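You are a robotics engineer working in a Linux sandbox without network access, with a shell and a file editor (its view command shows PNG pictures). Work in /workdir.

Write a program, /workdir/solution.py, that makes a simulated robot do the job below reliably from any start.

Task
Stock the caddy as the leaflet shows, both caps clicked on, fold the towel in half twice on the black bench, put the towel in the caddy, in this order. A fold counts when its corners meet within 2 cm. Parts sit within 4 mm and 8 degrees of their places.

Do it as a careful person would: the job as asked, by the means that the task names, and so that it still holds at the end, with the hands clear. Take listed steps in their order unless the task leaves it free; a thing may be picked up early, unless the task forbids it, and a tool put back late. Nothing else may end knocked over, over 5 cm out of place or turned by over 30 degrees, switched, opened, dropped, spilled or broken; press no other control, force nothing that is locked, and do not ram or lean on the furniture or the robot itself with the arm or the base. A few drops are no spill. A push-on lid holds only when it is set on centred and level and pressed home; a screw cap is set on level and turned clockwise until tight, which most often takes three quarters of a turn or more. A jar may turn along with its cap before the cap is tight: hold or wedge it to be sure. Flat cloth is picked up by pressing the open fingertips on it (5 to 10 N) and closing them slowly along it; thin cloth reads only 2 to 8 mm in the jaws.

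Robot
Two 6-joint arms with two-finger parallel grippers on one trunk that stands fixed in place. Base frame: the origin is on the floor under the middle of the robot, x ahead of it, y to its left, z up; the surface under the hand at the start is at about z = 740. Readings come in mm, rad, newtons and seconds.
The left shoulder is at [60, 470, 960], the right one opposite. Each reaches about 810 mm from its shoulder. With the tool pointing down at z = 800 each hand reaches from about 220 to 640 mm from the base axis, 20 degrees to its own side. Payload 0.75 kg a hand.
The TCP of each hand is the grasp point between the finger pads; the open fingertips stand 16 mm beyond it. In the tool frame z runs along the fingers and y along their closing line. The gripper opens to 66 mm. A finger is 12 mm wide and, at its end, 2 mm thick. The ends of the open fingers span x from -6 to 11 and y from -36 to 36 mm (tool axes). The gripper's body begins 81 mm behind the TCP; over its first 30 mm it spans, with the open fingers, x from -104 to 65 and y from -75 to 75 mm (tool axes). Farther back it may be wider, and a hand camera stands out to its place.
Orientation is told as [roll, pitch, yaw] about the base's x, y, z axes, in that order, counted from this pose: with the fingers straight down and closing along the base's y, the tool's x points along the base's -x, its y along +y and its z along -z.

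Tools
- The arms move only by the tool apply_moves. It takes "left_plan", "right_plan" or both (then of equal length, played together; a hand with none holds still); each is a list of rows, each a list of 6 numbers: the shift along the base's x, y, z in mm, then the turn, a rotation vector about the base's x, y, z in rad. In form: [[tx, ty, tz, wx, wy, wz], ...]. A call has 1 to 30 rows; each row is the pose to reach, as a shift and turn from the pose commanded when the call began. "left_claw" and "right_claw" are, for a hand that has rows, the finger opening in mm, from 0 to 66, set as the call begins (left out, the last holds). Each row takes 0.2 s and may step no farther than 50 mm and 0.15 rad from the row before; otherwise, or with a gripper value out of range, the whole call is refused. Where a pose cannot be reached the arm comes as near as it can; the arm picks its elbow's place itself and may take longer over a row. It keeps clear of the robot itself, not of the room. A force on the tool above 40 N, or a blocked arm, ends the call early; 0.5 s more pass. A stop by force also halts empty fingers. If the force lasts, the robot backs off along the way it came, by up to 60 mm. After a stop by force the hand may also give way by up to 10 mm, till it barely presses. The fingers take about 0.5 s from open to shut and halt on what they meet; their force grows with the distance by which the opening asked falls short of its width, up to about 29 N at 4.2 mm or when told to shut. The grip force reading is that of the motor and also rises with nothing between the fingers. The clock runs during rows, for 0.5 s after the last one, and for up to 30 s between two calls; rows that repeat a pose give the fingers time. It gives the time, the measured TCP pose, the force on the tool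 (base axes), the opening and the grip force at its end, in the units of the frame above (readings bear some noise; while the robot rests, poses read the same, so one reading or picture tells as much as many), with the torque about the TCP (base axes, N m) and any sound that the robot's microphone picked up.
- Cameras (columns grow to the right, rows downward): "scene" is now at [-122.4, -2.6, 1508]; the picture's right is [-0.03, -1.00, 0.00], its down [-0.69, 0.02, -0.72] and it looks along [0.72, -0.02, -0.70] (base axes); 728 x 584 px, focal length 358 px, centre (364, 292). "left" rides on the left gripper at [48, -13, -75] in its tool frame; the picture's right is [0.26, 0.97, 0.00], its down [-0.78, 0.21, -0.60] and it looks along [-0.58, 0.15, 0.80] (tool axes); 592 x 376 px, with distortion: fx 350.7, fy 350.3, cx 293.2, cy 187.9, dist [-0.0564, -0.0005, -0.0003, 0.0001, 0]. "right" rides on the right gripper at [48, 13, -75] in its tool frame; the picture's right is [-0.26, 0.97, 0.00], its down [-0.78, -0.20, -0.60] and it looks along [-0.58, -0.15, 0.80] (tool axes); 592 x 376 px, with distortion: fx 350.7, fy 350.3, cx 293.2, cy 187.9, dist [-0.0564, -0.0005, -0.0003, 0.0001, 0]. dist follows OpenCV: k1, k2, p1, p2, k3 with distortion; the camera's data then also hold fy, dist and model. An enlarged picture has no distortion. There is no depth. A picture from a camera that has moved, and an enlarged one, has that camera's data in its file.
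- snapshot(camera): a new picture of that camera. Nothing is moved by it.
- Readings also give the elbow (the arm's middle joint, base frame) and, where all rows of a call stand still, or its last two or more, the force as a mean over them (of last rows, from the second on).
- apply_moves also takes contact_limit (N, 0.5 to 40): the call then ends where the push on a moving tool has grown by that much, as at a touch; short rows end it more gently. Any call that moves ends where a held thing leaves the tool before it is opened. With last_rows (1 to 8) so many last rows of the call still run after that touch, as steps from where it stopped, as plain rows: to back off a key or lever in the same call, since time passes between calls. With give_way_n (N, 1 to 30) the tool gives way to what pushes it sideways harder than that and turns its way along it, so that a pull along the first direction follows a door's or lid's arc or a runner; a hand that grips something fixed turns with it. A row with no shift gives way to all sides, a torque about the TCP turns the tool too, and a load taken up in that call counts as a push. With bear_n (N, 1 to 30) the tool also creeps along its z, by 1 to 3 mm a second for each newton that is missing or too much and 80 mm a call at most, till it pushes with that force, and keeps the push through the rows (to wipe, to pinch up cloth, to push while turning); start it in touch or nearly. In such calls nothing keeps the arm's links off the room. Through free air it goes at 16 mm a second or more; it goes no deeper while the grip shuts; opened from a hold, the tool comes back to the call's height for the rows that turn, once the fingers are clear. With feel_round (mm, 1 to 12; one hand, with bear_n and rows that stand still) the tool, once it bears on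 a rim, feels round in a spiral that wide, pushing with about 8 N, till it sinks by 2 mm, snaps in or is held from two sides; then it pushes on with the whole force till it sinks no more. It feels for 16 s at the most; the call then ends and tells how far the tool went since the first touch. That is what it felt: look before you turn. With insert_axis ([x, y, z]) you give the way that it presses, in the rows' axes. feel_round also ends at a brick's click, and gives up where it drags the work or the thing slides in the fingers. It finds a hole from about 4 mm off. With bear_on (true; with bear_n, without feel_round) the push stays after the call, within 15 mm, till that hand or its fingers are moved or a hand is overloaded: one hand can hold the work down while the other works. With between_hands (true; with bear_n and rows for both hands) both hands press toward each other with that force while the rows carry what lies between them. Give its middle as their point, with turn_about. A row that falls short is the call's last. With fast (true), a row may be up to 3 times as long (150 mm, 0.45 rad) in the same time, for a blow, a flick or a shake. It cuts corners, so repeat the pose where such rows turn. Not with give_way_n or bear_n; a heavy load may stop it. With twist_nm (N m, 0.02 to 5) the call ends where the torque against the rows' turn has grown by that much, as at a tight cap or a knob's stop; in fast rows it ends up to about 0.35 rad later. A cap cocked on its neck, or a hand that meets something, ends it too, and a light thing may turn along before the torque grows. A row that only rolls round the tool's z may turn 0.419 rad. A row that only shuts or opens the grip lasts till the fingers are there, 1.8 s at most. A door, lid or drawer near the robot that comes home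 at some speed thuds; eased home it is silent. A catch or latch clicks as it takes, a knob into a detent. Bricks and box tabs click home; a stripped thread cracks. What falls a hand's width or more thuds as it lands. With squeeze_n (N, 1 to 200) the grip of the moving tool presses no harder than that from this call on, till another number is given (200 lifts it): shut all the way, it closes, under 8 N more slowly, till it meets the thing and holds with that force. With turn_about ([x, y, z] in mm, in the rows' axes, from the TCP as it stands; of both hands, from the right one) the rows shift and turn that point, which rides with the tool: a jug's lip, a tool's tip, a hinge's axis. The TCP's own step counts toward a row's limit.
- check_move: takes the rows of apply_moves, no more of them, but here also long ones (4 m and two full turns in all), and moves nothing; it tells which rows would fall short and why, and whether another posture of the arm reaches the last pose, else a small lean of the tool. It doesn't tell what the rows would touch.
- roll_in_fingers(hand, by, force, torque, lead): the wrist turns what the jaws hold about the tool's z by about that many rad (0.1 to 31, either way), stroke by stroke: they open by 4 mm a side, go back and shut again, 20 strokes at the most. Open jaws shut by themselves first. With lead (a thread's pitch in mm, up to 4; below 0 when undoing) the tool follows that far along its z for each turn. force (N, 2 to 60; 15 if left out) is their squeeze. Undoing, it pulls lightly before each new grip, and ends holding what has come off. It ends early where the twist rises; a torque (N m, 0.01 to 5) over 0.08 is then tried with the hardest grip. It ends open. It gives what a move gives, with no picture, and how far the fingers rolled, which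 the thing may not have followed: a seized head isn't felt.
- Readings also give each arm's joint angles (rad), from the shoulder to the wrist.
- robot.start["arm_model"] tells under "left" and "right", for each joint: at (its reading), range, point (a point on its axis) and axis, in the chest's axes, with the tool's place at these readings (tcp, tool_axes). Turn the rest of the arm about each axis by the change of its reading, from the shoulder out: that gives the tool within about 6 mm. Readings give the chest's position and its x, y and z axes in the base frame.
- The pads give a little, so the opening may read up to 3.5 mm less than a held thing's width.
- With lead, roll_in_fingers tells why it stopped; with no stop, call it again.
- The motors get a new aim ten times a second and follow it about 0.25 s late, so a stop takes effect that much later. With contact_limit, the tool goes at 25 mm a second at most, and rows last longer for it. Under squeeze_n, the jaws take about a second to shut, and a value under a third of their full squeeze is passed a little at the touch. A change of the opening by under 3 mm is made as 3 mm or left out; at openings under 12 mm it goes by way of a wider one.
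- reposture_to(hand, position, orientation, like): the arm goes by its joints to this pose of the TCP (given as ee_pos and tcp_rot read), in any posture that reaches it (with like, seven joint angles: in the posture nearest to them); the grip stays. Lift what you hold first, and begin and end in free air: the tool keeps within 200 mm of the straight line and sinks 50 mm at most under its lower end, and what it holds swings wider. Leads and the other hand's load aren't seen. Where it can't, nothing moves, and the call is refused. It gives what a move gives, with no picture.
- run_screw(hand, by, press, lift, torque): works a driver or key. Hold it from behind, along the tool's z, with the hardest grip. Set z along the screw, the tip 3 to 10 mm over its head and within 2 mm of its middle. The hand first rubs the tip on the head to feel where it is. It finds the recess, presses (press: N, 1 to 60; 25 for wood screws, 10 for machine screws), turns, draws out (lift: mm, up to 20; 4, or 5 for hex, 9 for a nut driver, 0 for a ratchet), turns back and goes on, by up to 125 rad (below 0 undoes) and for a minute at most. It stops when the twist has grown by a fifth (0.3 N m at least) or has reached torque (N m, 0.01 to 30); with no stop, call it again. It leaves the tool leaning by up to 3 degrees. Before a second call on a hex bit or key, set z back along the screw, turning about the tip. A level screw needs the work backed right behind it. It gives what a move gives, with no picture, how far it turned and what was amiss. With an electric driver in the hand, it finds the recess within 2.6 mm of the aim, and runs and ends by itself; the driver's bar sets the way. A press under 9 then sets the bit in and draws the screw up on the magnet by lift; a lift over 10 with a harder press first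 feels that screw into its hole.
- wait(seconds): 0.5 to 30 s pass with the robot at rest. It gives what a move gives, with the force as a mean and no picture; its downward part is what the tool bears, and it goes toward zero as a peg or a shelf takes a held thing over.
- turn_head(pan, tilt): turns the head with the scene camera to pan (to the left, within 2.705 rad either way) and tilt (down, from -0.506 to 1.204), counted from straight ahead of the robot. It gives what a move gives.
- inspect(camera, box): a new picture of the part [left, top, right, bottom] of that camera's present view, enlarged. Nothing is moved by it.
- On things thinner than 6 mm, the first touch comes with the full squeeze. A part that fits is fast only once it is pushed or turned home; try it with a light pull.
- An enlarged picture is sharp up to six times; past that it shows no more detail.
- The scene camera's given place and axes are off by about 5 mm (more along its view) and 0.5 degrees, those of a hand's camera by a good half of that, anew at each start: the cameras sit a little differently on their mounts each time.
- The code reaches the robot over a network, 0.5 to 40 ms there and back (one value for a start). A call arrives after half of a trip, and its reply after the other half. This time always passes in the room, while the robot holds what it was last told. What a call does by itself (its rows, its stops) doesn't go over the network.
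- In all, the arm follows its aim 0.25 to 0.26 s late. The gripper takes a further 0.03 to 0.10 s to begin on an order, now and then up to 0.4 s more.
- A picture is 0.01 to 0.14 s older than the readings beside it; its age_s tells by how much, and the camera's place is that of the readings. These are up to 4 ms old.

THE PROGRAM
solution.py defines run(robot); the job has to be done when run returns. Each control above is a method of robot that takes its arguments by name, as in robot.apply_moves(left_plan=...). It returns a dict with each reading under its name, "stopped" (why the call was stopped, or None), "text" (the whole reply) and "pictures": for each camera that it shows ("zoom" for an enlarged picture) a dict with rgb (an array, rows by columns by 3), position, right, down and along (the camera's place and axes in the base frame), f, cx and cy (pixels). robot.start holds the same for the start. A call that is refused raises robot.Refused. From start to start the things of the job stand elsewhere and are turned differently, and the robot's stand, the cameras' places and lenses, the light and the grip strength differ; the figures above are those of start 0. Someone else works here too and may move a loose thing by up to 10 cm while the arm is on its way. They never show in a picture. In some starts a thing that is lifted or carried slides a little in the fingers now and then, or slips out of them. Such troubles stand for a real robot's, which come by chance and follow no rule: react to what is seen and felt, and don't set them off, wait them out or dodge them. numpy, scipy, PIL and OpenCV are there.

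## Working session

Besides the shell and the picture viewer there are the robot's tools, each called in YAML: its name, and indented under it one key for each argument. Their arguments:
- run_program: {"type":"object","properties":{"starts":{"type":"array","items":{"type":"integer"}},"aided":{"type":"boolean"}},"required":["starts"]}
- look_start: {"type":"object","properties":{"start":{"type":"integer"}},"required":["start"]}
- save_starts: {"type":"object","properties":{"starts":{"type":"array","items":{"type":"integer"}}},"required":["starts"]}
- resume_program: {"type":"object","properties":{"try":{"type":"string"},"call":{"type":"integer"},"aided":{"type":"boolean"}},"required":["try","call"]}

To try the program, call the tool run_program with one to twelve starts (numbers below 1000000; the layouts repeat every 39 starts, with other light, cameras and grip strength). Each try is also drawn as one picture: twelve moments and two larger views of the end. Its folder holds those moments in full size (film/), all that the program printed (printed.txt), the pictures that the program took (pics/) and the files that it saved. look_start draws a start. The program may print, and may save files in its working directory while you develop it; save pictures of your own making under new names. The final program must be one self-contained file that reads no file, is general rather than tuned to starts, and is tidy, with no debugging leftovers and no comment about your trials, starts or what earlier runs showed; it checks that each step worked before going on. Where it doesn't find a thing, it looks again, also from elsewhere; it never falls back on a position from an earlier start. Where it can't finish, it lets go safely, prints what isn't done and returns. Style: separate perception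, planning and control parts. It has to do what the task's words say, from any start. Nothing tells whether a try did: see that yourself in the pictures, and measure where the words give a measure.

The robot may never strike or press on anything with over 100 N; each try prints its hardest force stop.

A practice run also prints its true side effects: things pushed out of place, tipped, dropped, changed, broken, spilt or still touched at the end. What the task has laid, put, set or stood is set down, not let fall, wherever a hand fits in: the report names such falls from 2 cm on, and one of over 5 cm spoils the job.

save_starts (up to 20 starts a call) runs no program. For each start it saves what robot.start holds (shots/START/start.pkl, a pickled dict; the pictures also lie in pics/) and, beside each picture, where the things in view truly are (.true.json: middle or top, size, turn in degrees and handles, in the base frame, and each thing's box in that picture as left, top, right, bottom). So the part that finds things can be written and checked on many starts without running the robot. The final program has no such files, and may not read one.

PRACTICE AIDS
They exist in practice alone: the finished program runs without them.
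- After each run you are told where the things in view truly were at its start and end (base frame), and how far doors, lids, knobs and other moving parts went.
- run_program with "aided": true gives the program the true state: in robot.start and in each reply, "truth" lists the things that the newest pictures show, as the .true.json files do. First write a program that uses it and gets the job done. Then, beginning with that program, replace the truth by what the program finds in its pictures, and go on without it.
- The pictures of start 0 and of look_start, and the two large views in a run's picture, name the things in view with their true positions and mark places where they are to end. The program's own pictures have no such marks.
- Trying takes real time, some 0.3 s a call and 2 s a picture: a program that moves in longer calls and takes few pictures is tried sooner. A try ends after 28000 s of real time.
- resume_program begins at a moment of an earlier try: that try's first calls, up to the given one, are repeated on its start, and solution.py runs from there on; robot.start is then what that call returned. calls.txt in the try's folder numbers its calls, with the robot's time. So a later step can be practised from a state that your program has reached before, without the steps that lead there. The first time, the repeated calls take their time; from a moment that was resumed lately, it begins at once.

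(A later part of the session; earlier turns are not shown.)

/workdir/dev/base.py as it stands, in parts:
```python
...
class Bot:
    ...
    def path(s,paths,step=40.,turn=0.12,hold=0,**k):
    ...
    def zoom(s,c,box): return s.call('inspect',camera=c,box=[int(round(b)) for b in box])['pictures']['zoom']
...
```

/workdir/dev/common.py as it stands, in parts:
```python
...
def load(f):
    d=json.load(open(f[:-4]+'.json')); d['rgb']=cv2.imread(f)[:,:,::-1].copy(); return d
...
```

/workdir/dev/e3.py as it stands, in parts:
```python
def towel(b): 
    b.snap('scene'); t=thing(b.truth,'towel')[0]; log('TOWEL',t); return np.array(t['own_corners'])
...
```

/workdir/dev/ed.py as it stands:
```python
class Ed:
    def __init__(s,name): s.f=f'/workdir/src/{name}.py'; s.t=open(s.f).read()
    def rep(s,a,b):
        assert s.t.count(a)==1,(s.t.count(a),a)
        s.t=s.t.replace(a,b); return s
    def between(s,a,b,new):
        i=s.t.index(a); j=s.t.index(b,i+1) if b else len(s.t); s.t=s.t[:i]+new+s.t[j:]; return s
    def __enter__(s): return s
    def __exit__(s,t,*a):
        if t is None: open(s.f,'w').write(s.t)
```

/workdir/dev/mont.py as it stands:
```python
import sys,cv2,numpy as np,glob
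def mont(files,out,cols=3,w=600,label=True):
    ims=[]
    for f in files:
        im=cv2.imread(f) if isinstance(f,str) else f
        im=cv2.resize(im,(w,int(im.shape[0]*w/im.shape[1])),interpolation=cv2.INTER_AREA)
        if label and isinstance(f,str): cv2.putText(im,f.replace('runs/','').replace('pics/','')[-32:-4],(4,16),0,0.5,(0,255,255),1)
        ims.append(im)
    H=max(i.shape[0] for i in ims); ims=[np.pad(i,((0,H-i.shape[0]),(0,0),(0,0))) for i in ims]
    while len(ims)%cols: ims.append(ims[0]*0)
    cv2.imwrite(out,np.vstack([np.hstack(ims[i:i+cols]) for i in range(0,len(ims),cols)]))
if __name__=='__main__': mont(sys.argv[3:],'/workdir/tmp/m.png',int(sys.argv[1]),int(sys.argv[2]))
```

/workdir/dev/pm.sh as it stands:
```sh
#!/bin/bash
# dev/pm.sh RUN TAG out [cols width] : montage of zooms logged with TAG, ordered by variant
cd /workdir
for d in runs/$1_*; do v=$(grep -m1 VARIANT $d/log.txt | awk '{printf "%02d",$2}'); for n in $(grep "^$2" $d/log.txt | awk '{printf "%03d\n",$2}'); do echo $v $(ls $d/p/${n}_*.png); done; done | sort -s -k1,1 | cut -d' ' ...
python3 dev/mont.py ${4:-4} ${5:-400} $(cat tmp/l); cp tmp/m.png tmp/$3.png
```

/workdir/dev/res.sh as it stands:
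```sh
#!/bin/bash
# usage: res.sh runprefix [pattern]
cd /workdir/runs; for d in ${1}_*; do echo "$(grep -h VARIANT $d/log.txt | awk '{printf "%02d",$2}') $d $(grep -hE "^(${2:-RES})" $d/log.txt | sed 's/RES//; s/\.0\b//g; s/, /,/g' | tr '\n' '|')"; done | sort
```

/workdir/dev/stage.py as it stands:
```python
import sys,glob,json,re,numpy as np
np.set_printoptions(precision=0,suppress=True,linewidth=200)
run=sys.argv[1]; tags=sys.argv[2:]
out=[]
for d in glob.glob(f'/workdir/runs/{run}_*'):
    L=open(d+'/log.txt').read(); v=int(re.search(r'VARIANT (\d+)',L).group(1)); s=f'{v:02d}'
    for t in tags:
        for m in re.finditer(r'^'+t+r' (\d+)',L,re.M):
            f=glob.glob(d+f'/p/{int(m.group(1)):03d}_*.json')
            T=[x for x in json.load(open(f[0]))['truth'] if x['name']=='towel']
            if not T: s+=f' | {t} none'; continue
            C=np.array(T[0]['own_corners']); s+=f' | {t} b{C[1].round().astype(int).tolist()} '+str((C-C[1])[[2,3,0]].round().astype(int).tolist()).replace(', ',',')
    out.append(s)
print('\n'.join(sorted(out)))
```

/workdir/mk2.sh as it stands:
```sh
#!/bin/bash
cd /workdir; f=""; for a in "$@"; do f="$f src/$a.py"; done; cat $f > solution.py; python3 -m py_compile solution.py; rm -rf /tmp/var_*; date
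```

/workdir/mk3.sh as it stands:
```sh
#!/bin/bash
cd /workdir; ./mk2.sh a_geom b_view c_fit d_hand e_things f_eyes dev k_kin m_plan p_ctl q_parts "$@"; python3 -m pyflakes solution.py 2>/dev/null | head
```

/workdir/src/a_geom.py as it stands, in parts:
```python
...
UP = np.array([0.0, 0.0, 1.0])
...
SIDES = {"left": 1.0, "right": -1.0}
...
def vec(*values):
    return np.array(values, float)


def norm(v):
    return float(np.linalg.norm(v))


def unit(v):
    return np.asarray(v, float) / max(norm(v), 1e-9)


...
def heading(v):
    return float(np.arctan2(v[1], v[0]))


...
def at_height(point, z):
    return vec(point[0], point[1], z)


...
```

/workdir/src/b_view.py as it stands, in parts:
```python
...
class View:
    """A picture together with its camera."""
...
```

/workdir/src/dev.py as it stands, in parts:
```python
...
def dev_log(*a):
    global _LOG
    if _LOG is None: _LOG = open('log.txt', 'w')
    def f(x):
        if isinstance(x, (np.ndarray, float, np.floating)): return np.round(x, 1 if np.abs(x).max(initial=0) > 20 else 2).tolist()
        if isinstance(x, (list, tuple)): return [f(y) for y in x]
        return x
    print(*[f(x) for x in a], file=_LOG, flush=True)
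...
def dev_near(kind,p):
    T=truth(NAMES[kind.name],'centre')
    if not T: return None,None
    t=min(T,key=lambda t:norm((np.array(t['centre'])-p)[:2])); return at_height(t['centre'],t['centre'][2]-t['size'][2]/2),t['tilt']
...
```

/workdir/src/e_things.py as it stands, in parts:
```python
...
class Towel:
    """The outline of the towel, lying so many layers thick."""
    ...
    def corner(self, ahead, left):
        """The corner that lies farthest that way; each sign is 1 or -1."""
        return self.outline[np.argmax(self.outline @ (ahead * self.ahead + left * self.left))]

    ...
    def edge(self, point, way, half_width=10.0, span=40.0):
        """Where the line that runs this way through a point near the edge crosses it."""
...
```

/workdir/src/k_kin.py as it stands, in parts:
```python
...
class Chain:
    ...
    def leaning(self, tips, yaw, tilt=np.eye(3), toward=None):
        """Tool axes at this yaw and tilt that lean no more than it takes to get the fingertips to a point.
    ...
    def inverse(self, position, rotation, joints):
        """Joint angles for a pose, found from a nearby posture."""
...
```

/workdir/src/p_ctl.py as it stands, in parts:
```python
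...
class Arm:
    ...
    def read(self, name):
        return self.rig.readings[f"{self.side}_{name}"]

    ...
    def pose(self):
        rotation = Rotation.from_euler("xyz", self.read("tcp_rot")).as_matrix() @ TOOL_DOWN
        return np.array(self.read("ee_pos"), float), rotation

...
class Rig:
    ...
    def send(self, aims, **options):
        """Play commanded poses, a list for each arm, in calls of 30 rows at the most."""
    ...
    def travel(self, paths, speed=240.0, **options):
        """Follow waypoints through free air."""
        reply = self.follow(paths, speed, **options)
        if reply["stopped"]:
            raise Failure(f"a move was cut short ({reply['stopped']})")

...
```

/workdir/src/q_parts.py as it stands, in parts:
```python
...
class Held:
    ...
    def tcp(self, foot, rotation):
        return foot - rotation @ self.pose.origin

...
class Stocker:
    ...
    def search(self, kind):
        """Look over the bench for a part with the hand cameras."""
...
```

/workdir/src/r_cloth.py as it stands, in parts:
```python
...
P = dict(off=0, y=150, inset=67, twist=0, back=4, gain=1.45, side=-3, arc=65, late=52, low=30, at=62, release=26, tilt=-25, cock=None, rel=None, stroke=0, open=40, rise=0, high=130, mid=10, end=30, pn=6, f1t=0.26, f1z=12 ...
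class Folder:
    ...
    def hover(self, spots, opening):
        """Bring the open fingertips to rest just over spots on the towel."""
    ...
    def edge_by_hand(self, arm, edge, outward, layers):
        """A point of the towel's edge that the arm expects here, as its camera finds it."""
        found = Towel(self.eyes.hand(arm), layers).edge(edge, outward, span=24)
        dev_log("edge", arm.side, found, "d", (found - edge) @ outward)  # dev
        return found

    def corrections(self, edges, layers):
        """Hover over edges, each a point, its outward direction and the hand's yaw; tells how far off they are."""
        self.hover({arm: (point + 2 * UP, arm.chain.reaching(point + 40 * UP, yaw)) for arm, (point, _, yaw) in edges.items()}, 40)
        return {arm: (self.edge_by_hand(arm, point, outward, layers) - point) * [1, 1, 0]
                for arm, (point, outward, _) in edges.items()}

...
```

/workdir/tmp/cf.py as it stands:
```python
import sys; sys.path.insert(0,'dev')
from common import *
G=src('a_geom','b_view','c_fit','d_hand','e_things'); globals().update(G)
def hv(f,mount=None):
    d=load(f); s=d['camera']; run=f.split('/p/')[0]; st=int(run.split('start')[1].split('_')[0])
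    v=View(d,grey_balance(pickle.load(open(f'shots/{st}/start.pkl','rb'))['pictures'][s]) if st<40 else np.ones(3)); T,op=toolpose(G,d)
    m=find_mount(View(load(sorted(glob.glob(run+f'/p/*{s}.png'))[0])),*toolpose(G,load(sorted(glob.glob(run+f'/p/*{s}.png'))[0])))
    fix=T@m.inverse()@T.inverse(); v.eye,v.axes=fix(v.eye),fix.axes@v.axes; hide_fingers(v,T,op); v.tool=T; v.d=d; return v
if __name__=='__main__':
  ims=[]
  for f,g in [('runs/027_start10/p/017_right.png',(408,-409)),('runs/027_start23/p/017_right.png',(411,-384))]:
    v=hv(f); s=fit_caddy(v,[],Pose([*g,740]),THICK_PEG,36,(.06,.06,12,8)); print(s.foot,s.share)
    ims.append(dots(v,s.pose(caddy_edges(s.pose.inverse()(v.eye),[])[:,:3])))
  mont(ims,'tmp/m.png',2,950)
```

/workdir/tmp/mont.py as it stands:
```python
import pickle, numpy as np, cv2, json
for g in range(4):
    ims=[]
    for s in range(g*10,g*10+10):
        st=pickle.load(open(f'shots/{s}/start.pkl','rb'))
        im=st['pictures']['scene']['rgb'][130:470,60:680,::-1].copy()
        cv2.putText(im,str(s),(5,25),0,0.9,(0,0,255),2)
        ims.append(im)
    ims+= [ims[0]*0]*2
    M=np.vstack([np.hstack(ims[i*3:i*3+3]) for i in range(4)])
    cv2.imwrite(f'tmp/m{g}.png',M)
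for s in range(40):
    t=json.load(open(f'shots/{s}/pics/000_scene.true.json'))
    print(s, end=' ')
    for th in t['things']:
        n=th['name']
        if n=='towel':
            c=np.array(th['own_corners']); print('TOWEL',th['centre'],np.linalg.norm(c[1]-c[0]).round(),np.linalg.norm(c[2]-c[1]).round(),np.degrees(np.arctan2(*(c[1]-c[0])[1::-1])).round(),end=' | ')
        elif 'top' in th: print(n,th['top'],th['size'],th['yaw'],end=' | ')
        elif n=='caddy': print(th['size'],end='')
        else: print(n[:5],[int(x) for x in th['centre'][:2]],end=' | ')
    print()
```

View /workdir/tmp/m.png

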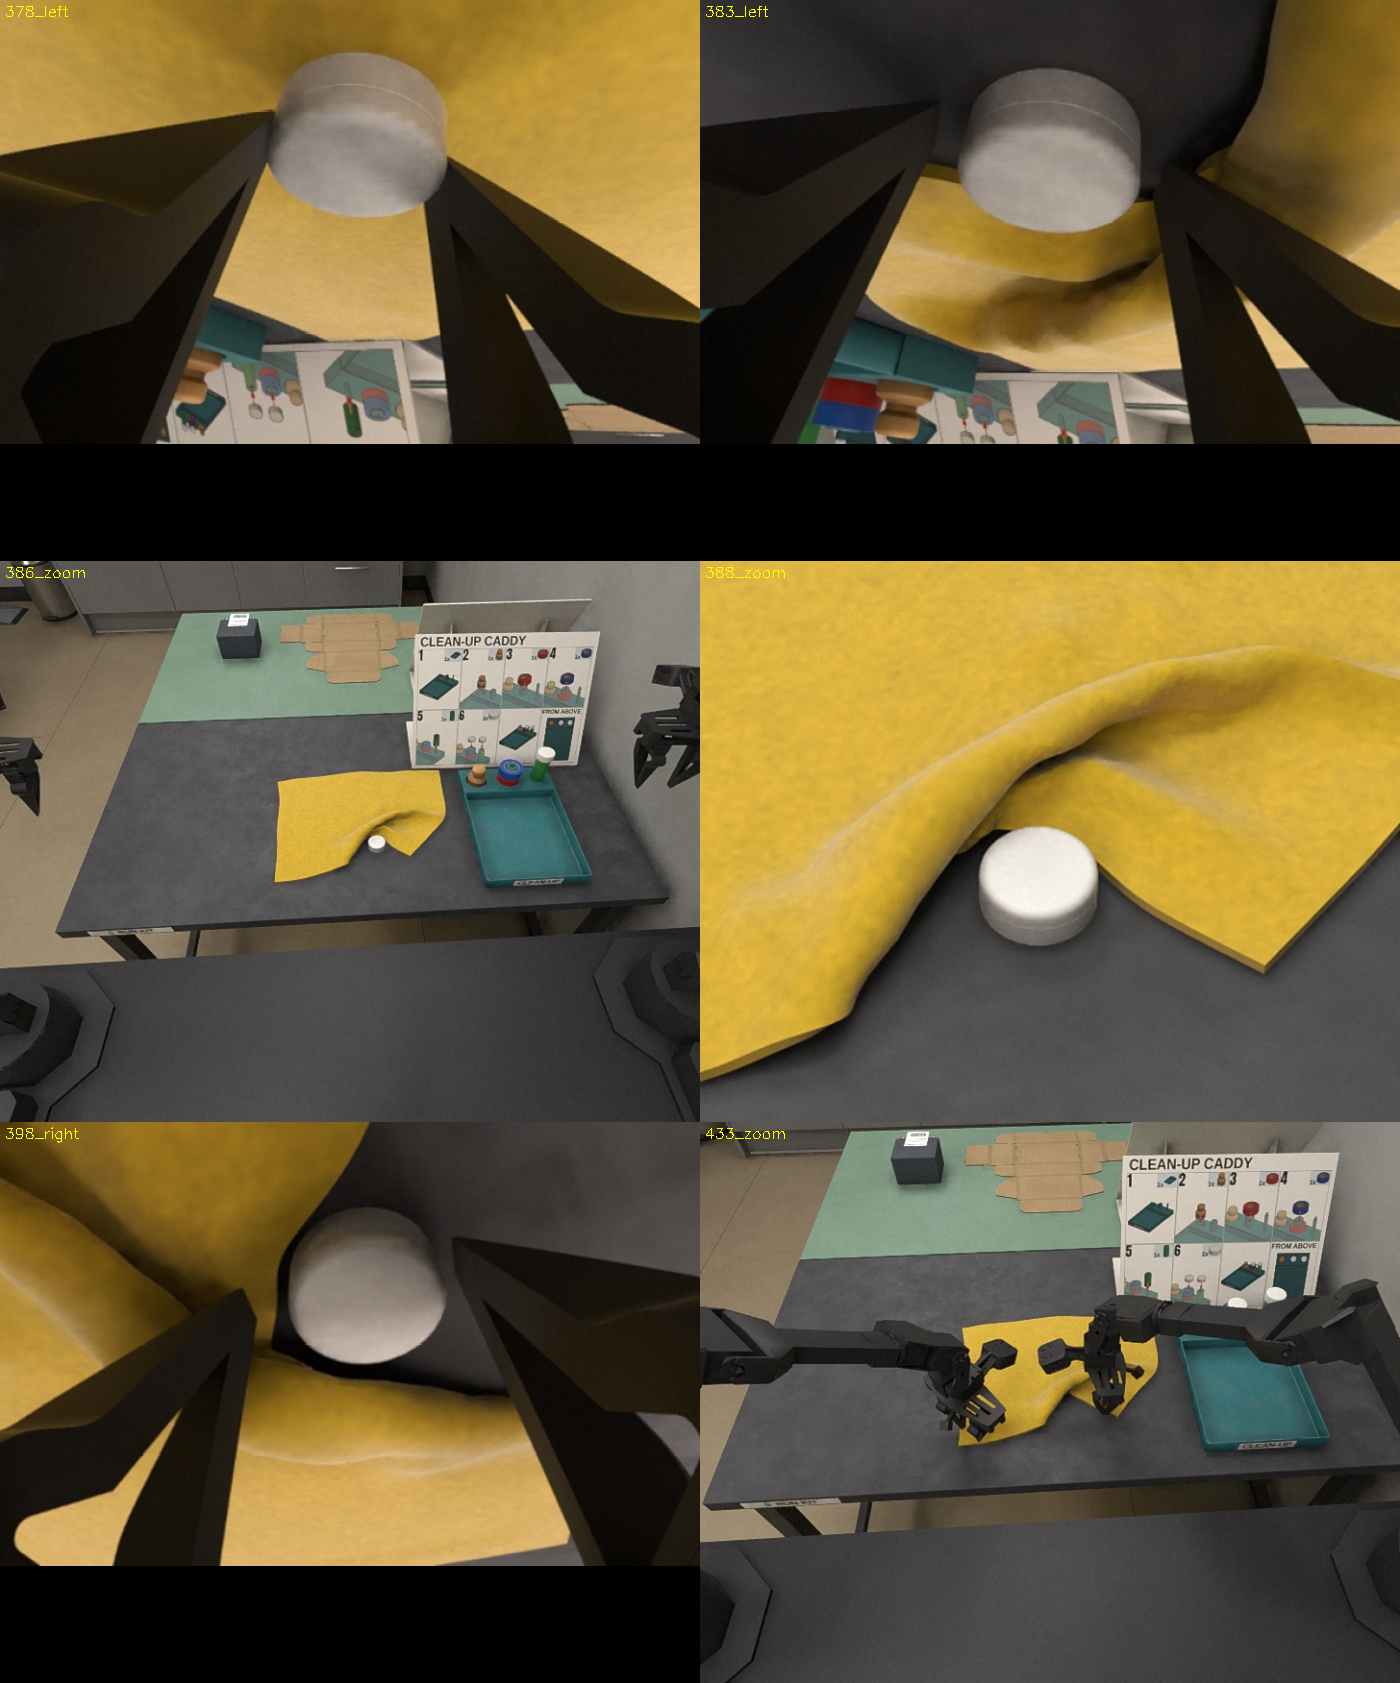

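```bash
cd /workdir; dev/res.sh 037 | sed -E 's/FAIL [0-9]+ //g; s/the towel.s edge is not where it should be/EDGE/g; s/the bag roll is not where it was/BAG/g' | cut -c1-420; python3 dev/stage.py 037 PICW PICH PICB PIC3 | cut -c1-330; dev/pm.sh 037 PICB b 4 400
```

```text
00 037_start31  150 7| the cap is not where it was| stocked 387 410 309| sh 0.3 -3| op 4.3 4.4| is 408 153| F1 [4,-13] [8,-14]| sh -0.5| sh 0.2| op 6| mv 23 1 sl [0,0] pe [-0,0] le [-1,-1]| is 206 158| 2 17 [[-3,-6],[9,-13],[0,-17]]| W 17 [[-0,-3],[6,-14],[-1,-17]]| is 210 164| op 8.9| is 221 160| 3 14 [[-1,-7],[9,-11],[1,-13]]| undone 0|
01 037_start3  175 7 115| stocked 357 422 301| sh 1 0.5| op 4.3 4.3| is 414 150| F1 [12,-25] [40,-34]| sh -1.9| sh 7.1| op 7| mv 25 4 sl [0,0] pe [-1,1] le [-0,-1]| is 207 156| 2 54 [[14,-33],[40,-36],[34,-31]]| W 53 [[16,-34],[33,-42],[31,-37]]| is 201 158| op 8.6| is 213 155| 3 50 [[25,-31],[42,-27],[38,-23]]| undone 0|
02 037_start17  175 4 145| stocked 374 410 308| sh -0.9 -1.6| op 4.1 4.1| is 402 151| F1 [9,-10] [10,-10]| sh 0.5| sh 2.7| op 6.2| mv 20 0 sl [0,-1] pe [-1,2] le [-1,1]| is 204 161| 2 18 [[-8,-6],[10,-9],[-3,-17]]| W 16 [[-5,-2],[8,-12],[-4,-16]]| is 212 163| op 9.1| is 207 162| op 17.8| is 204 165| 3 25 [[-15,-20],[3,-15],[-10,-14]]| undone 0|
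03 037_start13  150 7 -10| stocked 401 410 310| sh 1 -0.3| op 4.2 4.2| is 408 155| F1 [13,-12] [12,-11]| sh -2.6| sh 2.8| op 6.7| mv 22 1 sl [0,0] pe [-1,2] le [0,0]| is 207 162| 2 25 [[-13,-5],[11,-11],[-5,-17]]| W 22 [[-9,-1],[10,-13],[-4,-16]]| is 211 169| op 10.4| is 216 166| 3 18 [[-7,-3],[11,-7],[-1,-13]]| undone 0|
04 037_start5  175 7 -20| BAG| BAG| BAG| BAG| BAG| BAG| undone 6|
05 037_start8  175 4 35| stocked 369 406 307| sh 0.4 -2.9| op 4.6 4.3| is 409 153| F1 [10,-15] [10,-15]| sh 5.3| sh 4.4| op 6.5| mv 23 2 sl [0,0] pe [1,0] le [-2,-1]| is 209 158| 2 19 [[-5,-3],[10,-15],[2,-13]]| W 19 [[-1,-0],[6,-18],[1,-13]]| is 206 161| op 9.5| is 211 169| op 18.6| is 206 174| op 13| is 194 148| 3 25 [[-8,2],[5,-17],[-17,-19]]| undone 0|
06 037_start35  150 7 115 -10| stocked 357 415 314| sh -1.8 -0.1| op 5.9 4| is 410 157| F1 [5,-12] [12,-9]| sh 1.5| sh 0.8| op 6.4| mv 18 1 sl [0,0] pe [1,0] le [-1,-1]| is 208 161| 2 16 [[2,-1],[11,-9],[5,-15]]| W 16 [[5,-1],[9,-11],[3,-16]]| is 211 162| op 13.8| is 213 164| 3 20 [[8,18],[12,-0],[10,1]]| undone 0|
07 037_start36  175 7 145 -10| stocked 384 412 313| sh -0.4 0.4| op 4.8 4.2| is 410 155| F1 [7,-12] [9,-10]| sh 1.5| sh -0| op 6.2| mv 14 2 sl [0,0] pe [0,1] le [-0,-1]| is 208 165| 2 18 [[-2,-5],[8,-11],[5,-17]]| W 18 [[2,-2],[8,-11],[5,-17]]| is 215 155| op 9| is 209 169| EDGE| EDGE| EDGE| EDGE| undone 1|
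08 037_start32  175 4 -35| BAG| BAG| BAG| BAG| BAG| BAG| undone 6|
09 037_start6  150 7 160| the cap does not go on| the cap does not go on| the cap does not go on| stocked 989 403 311| sh 0.8 -4.4| op 4.5 4.1| is 408 154| F1 [6,-12] [8,-12]| sh -0.8| sh 2| op 6.6| mv 21 2 sl [0,0] pe [1,1] le [-1,0]| is 206 162| 2 18 [[-7,-6],[8,-12],[-2,-18]]| W 17 [[-4,-3],[6,-12],[-3,-17]]| is 211 165| op 14.4| is 207 164| EDGE| EDGE| EDGE| EDGE| undone 1|
10 037_start26  175 7 54| BAG| BAG| stocked 426 412 309| sh 0.2 -5| op 4.4 5.6| is 392 159| F1 [39,-5] [66,-12]| sh 5.3| sh 8| op 7.3| mv 17 15 sl [1,-8] pe [6,-2] le [1,-2]| is 213 167| 2 72 [[66,28],[62,-13],[54,-6]]| W 71 [[69,17],[58,-23],[53,-15]]| is 203 164| op 13.3| is 219 179| EDGE| EDGE| EDGE| EDGE| undone 1|
11 037_start12  175 4 75| a move was cut short (stopped in row 8 (right hand): the held thing le| stocked 448 397 312| sh -3.7 2.1| EDGE| sh -3.8 2| EDGE| sh -3.7 1.9| EDGE| sh -3.8 1.9| EDGE| undone 3|
00 | PICW b[407, 154, 743] [[-6,14,4],[1,17,12],[0,3,19]] | PICH b[382, -305, 747] [[-9,12,4],[-2,15,11],[0,10,17]] | PICB b[382, -305, 747] [[-9,11,5],[-1,13,12],[1,6,20]] | PIC3 b[382, -305, 747] [[-9,11,5],[-1,13,12],[1,7,20]]
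01 | PICW b[439, 149, 743] [[-33,42,0],[-31,37,17],[-16,34,20]] | PICH b[336, -310, 747] [[-42,34,0],[-36,34,16],[-23,43,28]] | PICB b[337, -316, 746] [[-42,26,3],[-37,22,20],[-25,31,23]] | PIC3 b[337, -316, 746] [[-42,27,3],[-38,23,18],[-25,31,21]]
02 | PICW b[389, 191, 743] [[-8,12,5],[4,16,12],[5,2,20]] | PICH b[371, -341, 747] [[-11,7,2],[-5,9,8],[-5,1,18]] | PICH b[312, -309, 844] [[-3,12,-2],[13,15,7],[18,18,15]] | PICB b[371, -342, 747] [[-11,5,5],[-4,5,13],[-3,-8,21]] | PICB b[315, -371, 751] [[-4,13,3],[11,13,14],[16,15,21]] | PIC3 b[315, -373, 747] [[-3,15,3],[10,
03 | PICW b[398, 164, 743] [[-10,13,5],[4,16,13],[9,1,21]] | PICH b[374, -312, 747] [[-11,7,5],[1,16,10],[7,8,17]] | PICB b[374, -312, 747] [[-11,6,5],[1,13,13],[7,3,21]] | PIC3 b[374, -312, 747] [[-11,7,5],[1,13,13],[7,3,21]]
04
05 | PICW b[405, 181, 743] [[-6,18,1],[-1,13,14],[1,0,20]] | PICH b[335, -390, 747] [[-11,17,0],[-5,15,11],[-3,3,17]] | PICH b[285, -375, 826] [[1,16,-6],[19,14,11],[22,2,25]] | PICH b[319, -435, 747] [[-6,18,0],[14,23,6],[6,6,17]] | PICB b[335, -391, 747] [[-10,17,0],[-4,12,13],[-2,-2,20]] | PICB b[291, -400, 754] [[1,19,0],[18
06 | PICW b[398, 173, 743] [[-9,11,5],[-3,16,12],[-5,1,21]] | PICH b[378, -280, 747] [[-12,2,5],[-9,5,12],[-7,-8,18]] | PICB b[378, -281, 747] [[-12,0,5],[-10,-1,12],[-8,-18,20]] | PIC3 b[378, -281, 747] [[-12,0,5],[-10,-1,12],[-8,-18,20]]
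07 | PICW b[395, 171, 743] [[-8,11,5],[-5,17,12],[-2,2,20]] | PICH b[279, -334, 747] [[-8,9,2],[-8,17,6],[-3,5,16]] | PICB b[279, -334, 747] [[-8,8,5],[-8,13,12],[-3,-3,20]]
08
09 | PICW b[411, 167, 743] [[-6,12,5],[3,17,12],[4,3,19]] | PICH b[429, -371, 747] [[-11,8,0],[-7,13,5],[-3,8,15]] | PICB b[429, -371, 747] [[-10,7,5],[-6,9,12],[-1,-2,19]]
10 | PICW b[426, 191, 743] [[-58,23,0],[-53,15,9],[-69,-17,16]] | PICH b[379, -387, 747] [[-52,-34,0],[-41,-42,10],[-33,-70,44]] | PICB b[379, -387, 747] [[-53,-33,0],[-41,-44,8],[-29,-81,11]]
11
```

```bash
cd /workdir; python3 dev/mont.py 3 520 $(for s in 31 3 13 35 17 8 36 6; do n=$(grep -m1 "^PICH" runs/037_start$s/log.txt | awk '{printf "%03d",$2}'); echo runs/037_start$s/p/${n}_zoom.png;  n=$(grep -m1 "^PICB" runs/037_start$s/log.txt | awk '{printf "%03d",$2}'); echo runs/037_start$s/p/${n}_zoom.png; ls runs/037_start$s/p/*zoom.png | awk -F/ -v n=$n '{split($NF,a,"_"); if (a[1]>n) print}' | sed -n 2p; done | head -18) && echo ok
```

```text
ok
```

View /workdir/tmp/m.png

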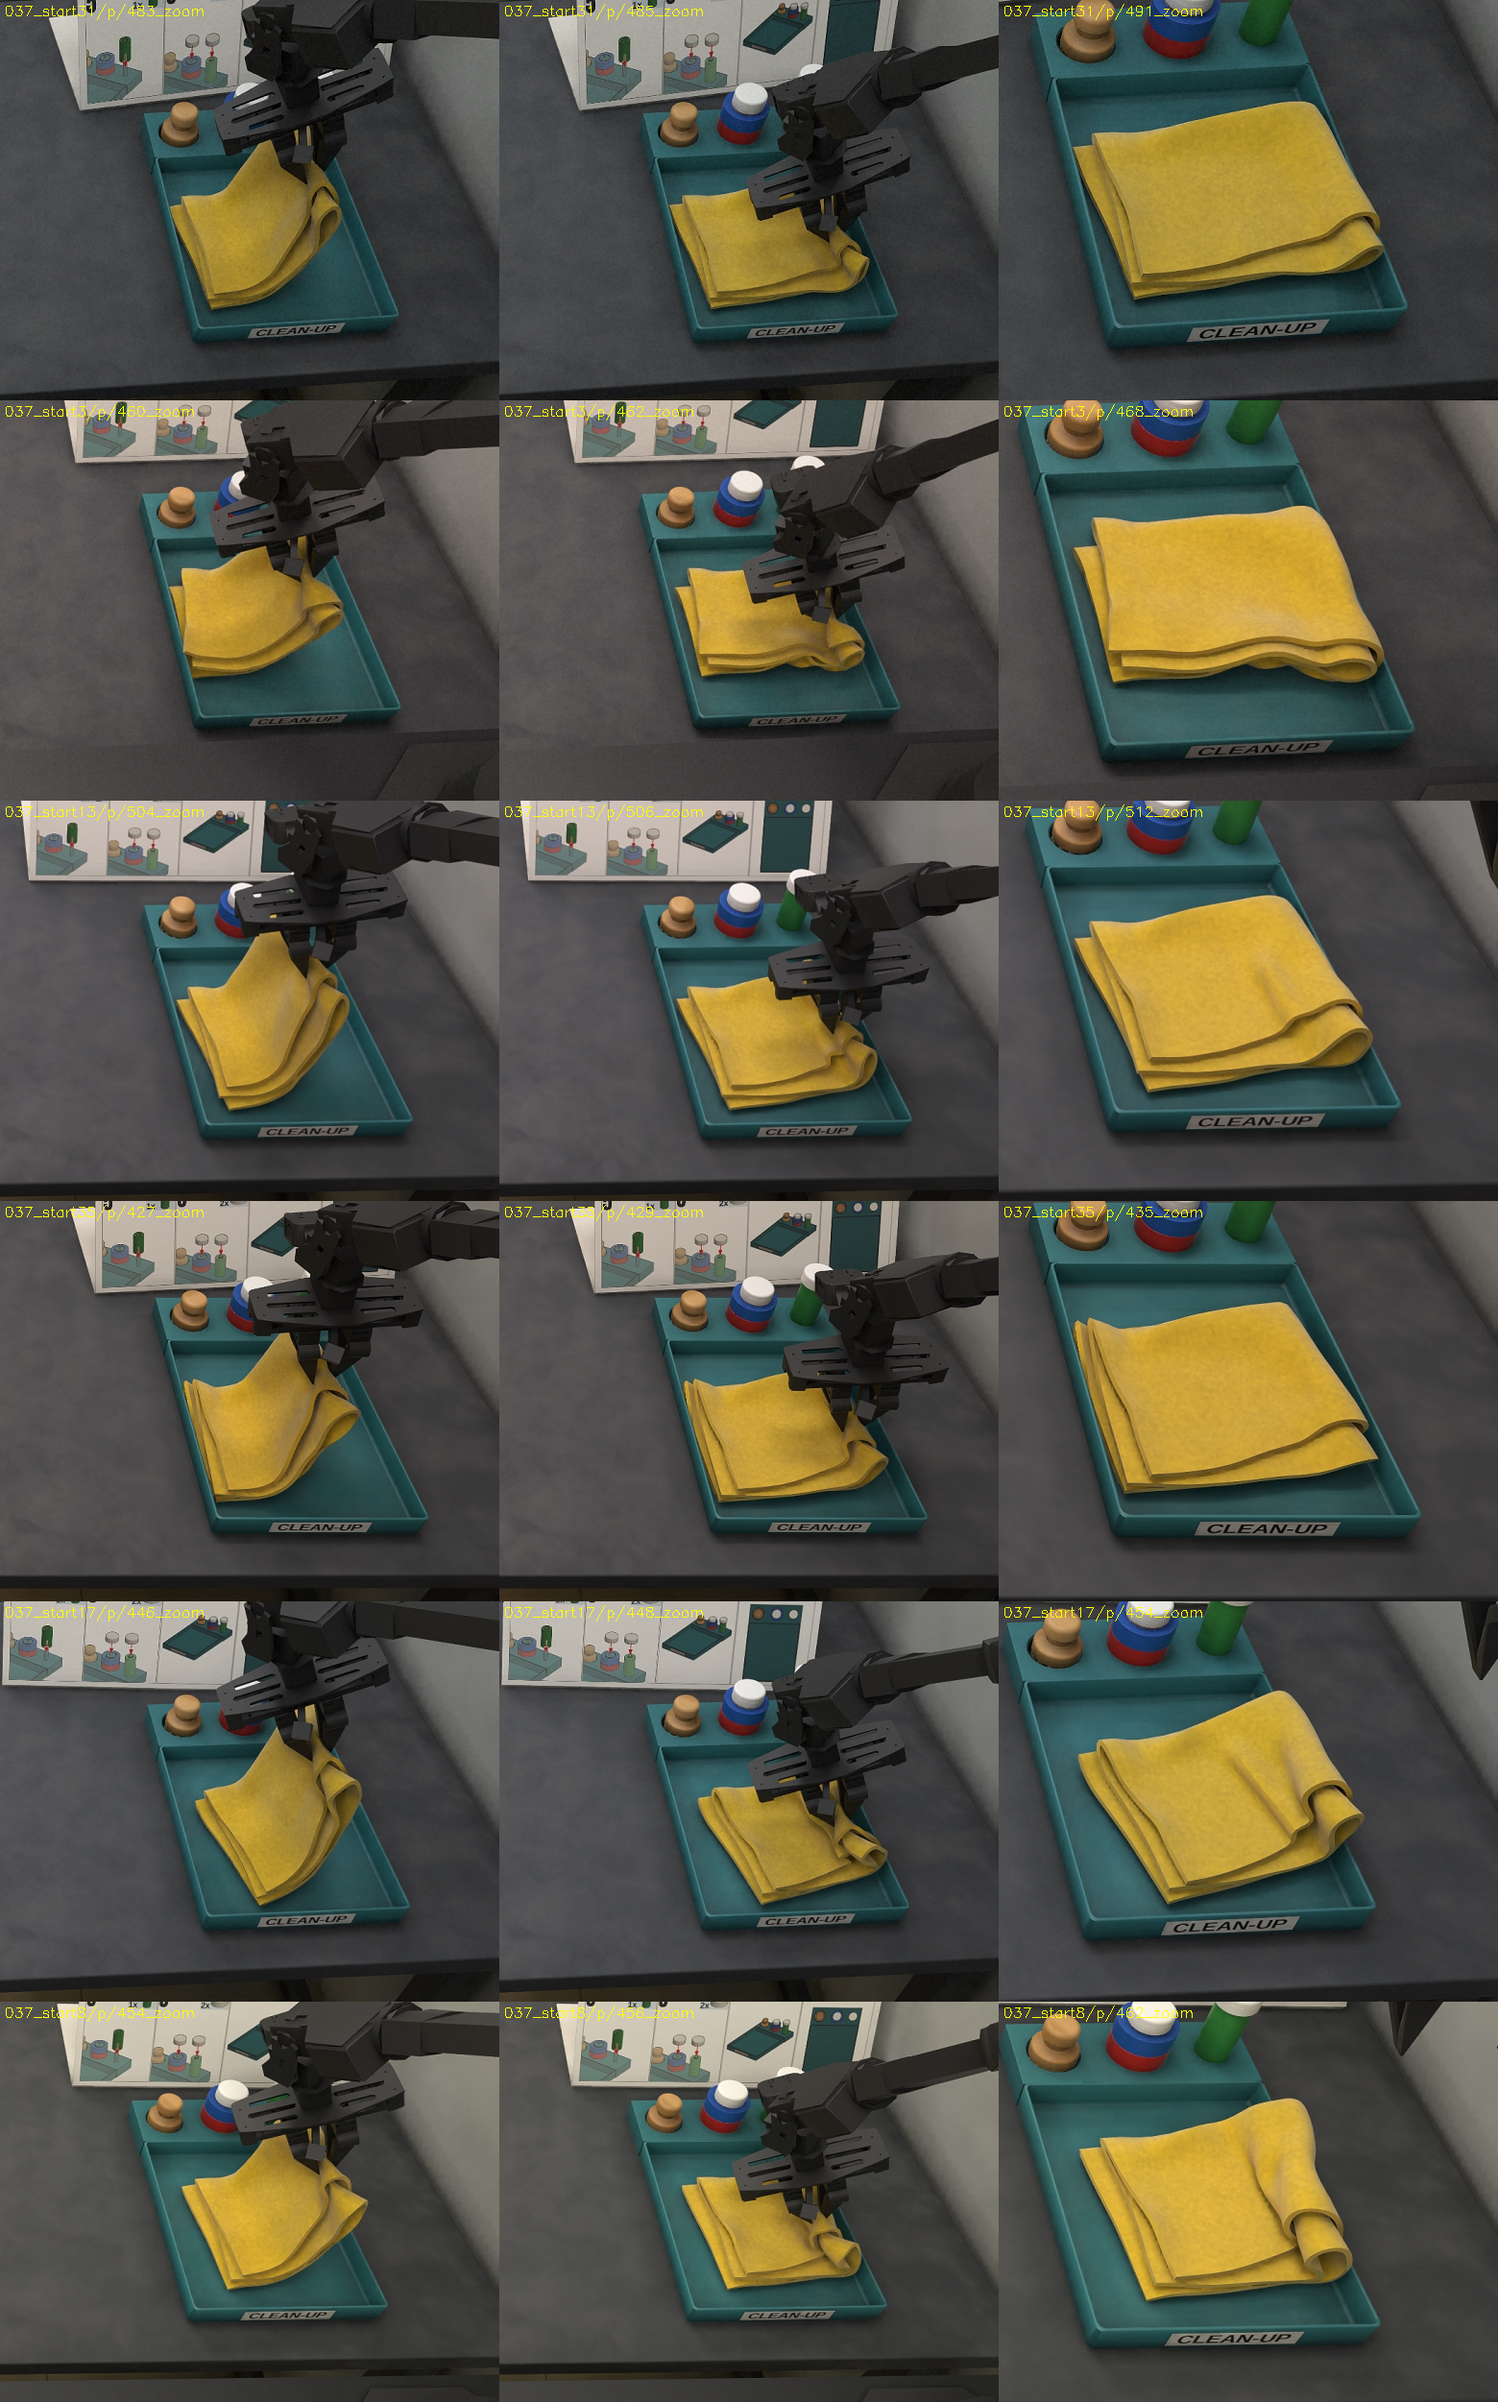

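```bash
cd /workdir; cat > tmp/e.py <<'E'
import sys; sys.path.insert(0,'dev')
from ed import Ed
with Ed('p_ctl') as e:
    e.rep('''    def relax(self, arm):''','''    def sink(self, arm, height, rotation):
        """Lower the TCP straight down to a height, in steps that cannot overshoot it."""
        position = arm.pose()[0]
        self.travel({arm: [(at_height(position, min(position[2], height + 7)), rotation)]}, 80)
        for _ in range(3):
            short = arm.pose()[0][2] - height
            if short > 2:
                self.send({arm: [(arm.aim[0] - min(short - 1, 8) * UP, arm.aim[1])]})

    def relax(self, arm):''')
with Ed('q_parts') as e:
    e.between('''        for rise, speed in ((held.kind.gap + 7''','''        self.rig.relax(arm)
        dev_log("drop''','''        self.rig.sink(arm, held.tcp(at_height(spot, level + held.kind.gap), rotation)[2], rotation)
''')
    e.rep('''dev_log("drop from", dev_near(held.kind, spot), arm.sinking)''','''dev_log("drop from", held.kind.name, dev_near(held.kind, spot), "over", round(arm.pose()[0][2] - held.tcp(at_height(spot, level + held.kind.gap), rotation)[2], 1), arm.sinking)''')
with Ed('e_things') as e:
    e.rep("31, 36, 2.5)","31, 36, 4)").rep("(-20, 22, 0.3), 53, 6, 3.5)","(-20, 22, 0.3), 53, 6, 6)").rep("(205, 250, 0.3), 53, 6, 3.5)","(205, 250, 0.3), 53, 6, 6)").rep("31, 32, 2.5)","31, 32, 4)").rep("37, 5.5, 6)","37, 5.5, 8)")
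    e.rep('''    def depth(self, point):''','''    def midway(self, a, b):
        """The point halfway along the edge between two corners, and the edge's direction there."""
        first, last = (int(np.linalg.norm(self.outline - corner, axis=1).argmin()) for corner in (a, b))
        ring, count = np.roll(self.outline, -first, 0), (last - first) % len(self.outline)
        run = ring[:count + 1] if count < len(ring) / 2 else np.roll(ring, -1, 0)[count - 1:][::-1]
        run = run[np.linspace(0, len(run) - 1, 9).astype(int)]
        marks = np.r_[0, np.cumsum(np.linalg.norm(np.diff(run, axis=0), axis=1))]
        before, middle, after = (vec(*(np.interp(share * marks[-1], marks, column) for column in run.T))
                                 for share in (0.25, 0.5, 0.75))
        return middle, unit(after - before)

    def depth(self, point):''')
with Ed('r_cloth') as e:
    e.between('''        inward = {arm: -SIDES''','''        self.hover(spots, RIDGE''','''        handy = 1 if towel.middle[0] < 413 else -1
        edges, inward, hems, spots, paths = {}, {}, {}, {}, {}
        for arm in arms:
            side = SIDES[arm.side]
            edges[arm], ahead = towel.midway(towel.corner(-1, side), towel.corner(1, side))
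            inward[arm] = side * np.cross(ahead, UP)
            hems[arm] = towel.edge(towel.corner(handy, side) + 30 * inward[arm], handy * ahead), handy * ahead
        shifts = self.corrections({arm: (arm.offset(hem), way, heading(inward[arm])) for arm, (hem, way) in hems.items()}, 1)
        dev_log("RES sh", *[round(s[0], 1) for s in shifts.values()])  # dev
        for arm, (hem, _) in hems.items():
            edges[arm] = towel.edge(edges[arm], -inward[arm]) + arm.offset(hem) - hem + shifts[arm] + P["off"] * towel.ahead
            tips = at_height(edges[arm] + 16 * inward[arm], towel.top + 1)
            spots[arm] = tips, arm.chain.leaning(tips, heading(inward[arm]))
''')
    e.rep("self.edge_by_hand(arm, edges[arm], SIDES[arm.side] * towel.left, 1)","self.edge_by_hand(arm, edges[arm], -inward[arm], 1)")
    e.rep("arm.chain.leaning(at_height(tips, 900), heading(-side * towel.left))","arm.chain.leaning(at_height(tips, 900), heading(inward[arm]))")
    e.rep("back=4, gain=1.45, side=-3","back=6.5, gain=1.45, side=0").rep("high=130","high=128").rep("f1z=12","f1z=7")
    e.between('''        inside = np.abs(self.stocker''','''        dev_log("RES is"''','''        self.stowed = folds == 2 and np.abs(self.stocker.caddy.inverse()(towel.middle)[:2]).max() < 50
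''')
    e.rep("        if not np.allclose([towel.length","        if not self.stowed and not np.allclose([towel.length")
E
python3 tmp/e.py; cat > src/x_v.py <<'E'
B={}
VARS=[{}]
E
cat > tmp/a7.py <<'E'
import sys; sys.path.insert(0,'/workdir/tmp')
from cf import *
for run in sorted(glob.glob('runs/037_*')):
    L=open(run+'/log.txt').read()
    m=re.search(r'RES stocked.*?\n # (\d+)',L,re.S)
    if not m: continue
    f=[f for f in sorted(glob.glob(run+'/p/*zoom.png')) if int(f.split('/')[-1][:3])<int(m.group(1))][-1]
    d=load(f); t=Towel(View(d)); s=''
    for side in (1,-1):
        a,b=t.corner(-1,side),t.corner(1,side); mid,way=t.midway(a,b)
        s+=f' {(mid-(a+b)/2)[:2]} {np.degrees(heading(way)-heading(t.ahead)):.1f}'
    print(run,s)
E
python3 tmp/a7.py; ./mk3.sh r_cloth x_v s_job; rm -rf /tmp/var_k
```

```text
runs/037_start12  [ 0.15 -1.87] -0.5 [-14.59 -40.69] -23.2
runs/037_start13  [-0.46 -4.53] -1.8 [-1.24 -8.1 ] -3.3
runs/037_start17  [-0.13 -4.24] -2.1 [-0.33 -6.44] -2.3
runs/037_start26  [-0.09 -4.91] -2.9 [-0.27 -6.56] -2.4
runs/037_start3  [-0.44 -4.11] -3.2 [-0.85 -7.04] -2.8
runs/037_start31  [ 0.07 -3.54] -1.9 [ 0.18 -6.1 ] -1.6
runs/037_start35  [-0.03 -4.16] -2.1 [-0.1  -6.59] -2.4
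runs/037_start36  [ 0.   -4.11] -0.6 [-0.11 -6.21] -1.1
runs/037_start6  [-0.04 -3.38] -0.4 [-0.31 -6.84] -2.4
runs/037_start8  [-0.43 -2.9 ] -3.7 [-0.93 -6.09] -1.8
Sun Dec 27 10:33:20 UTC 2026
```

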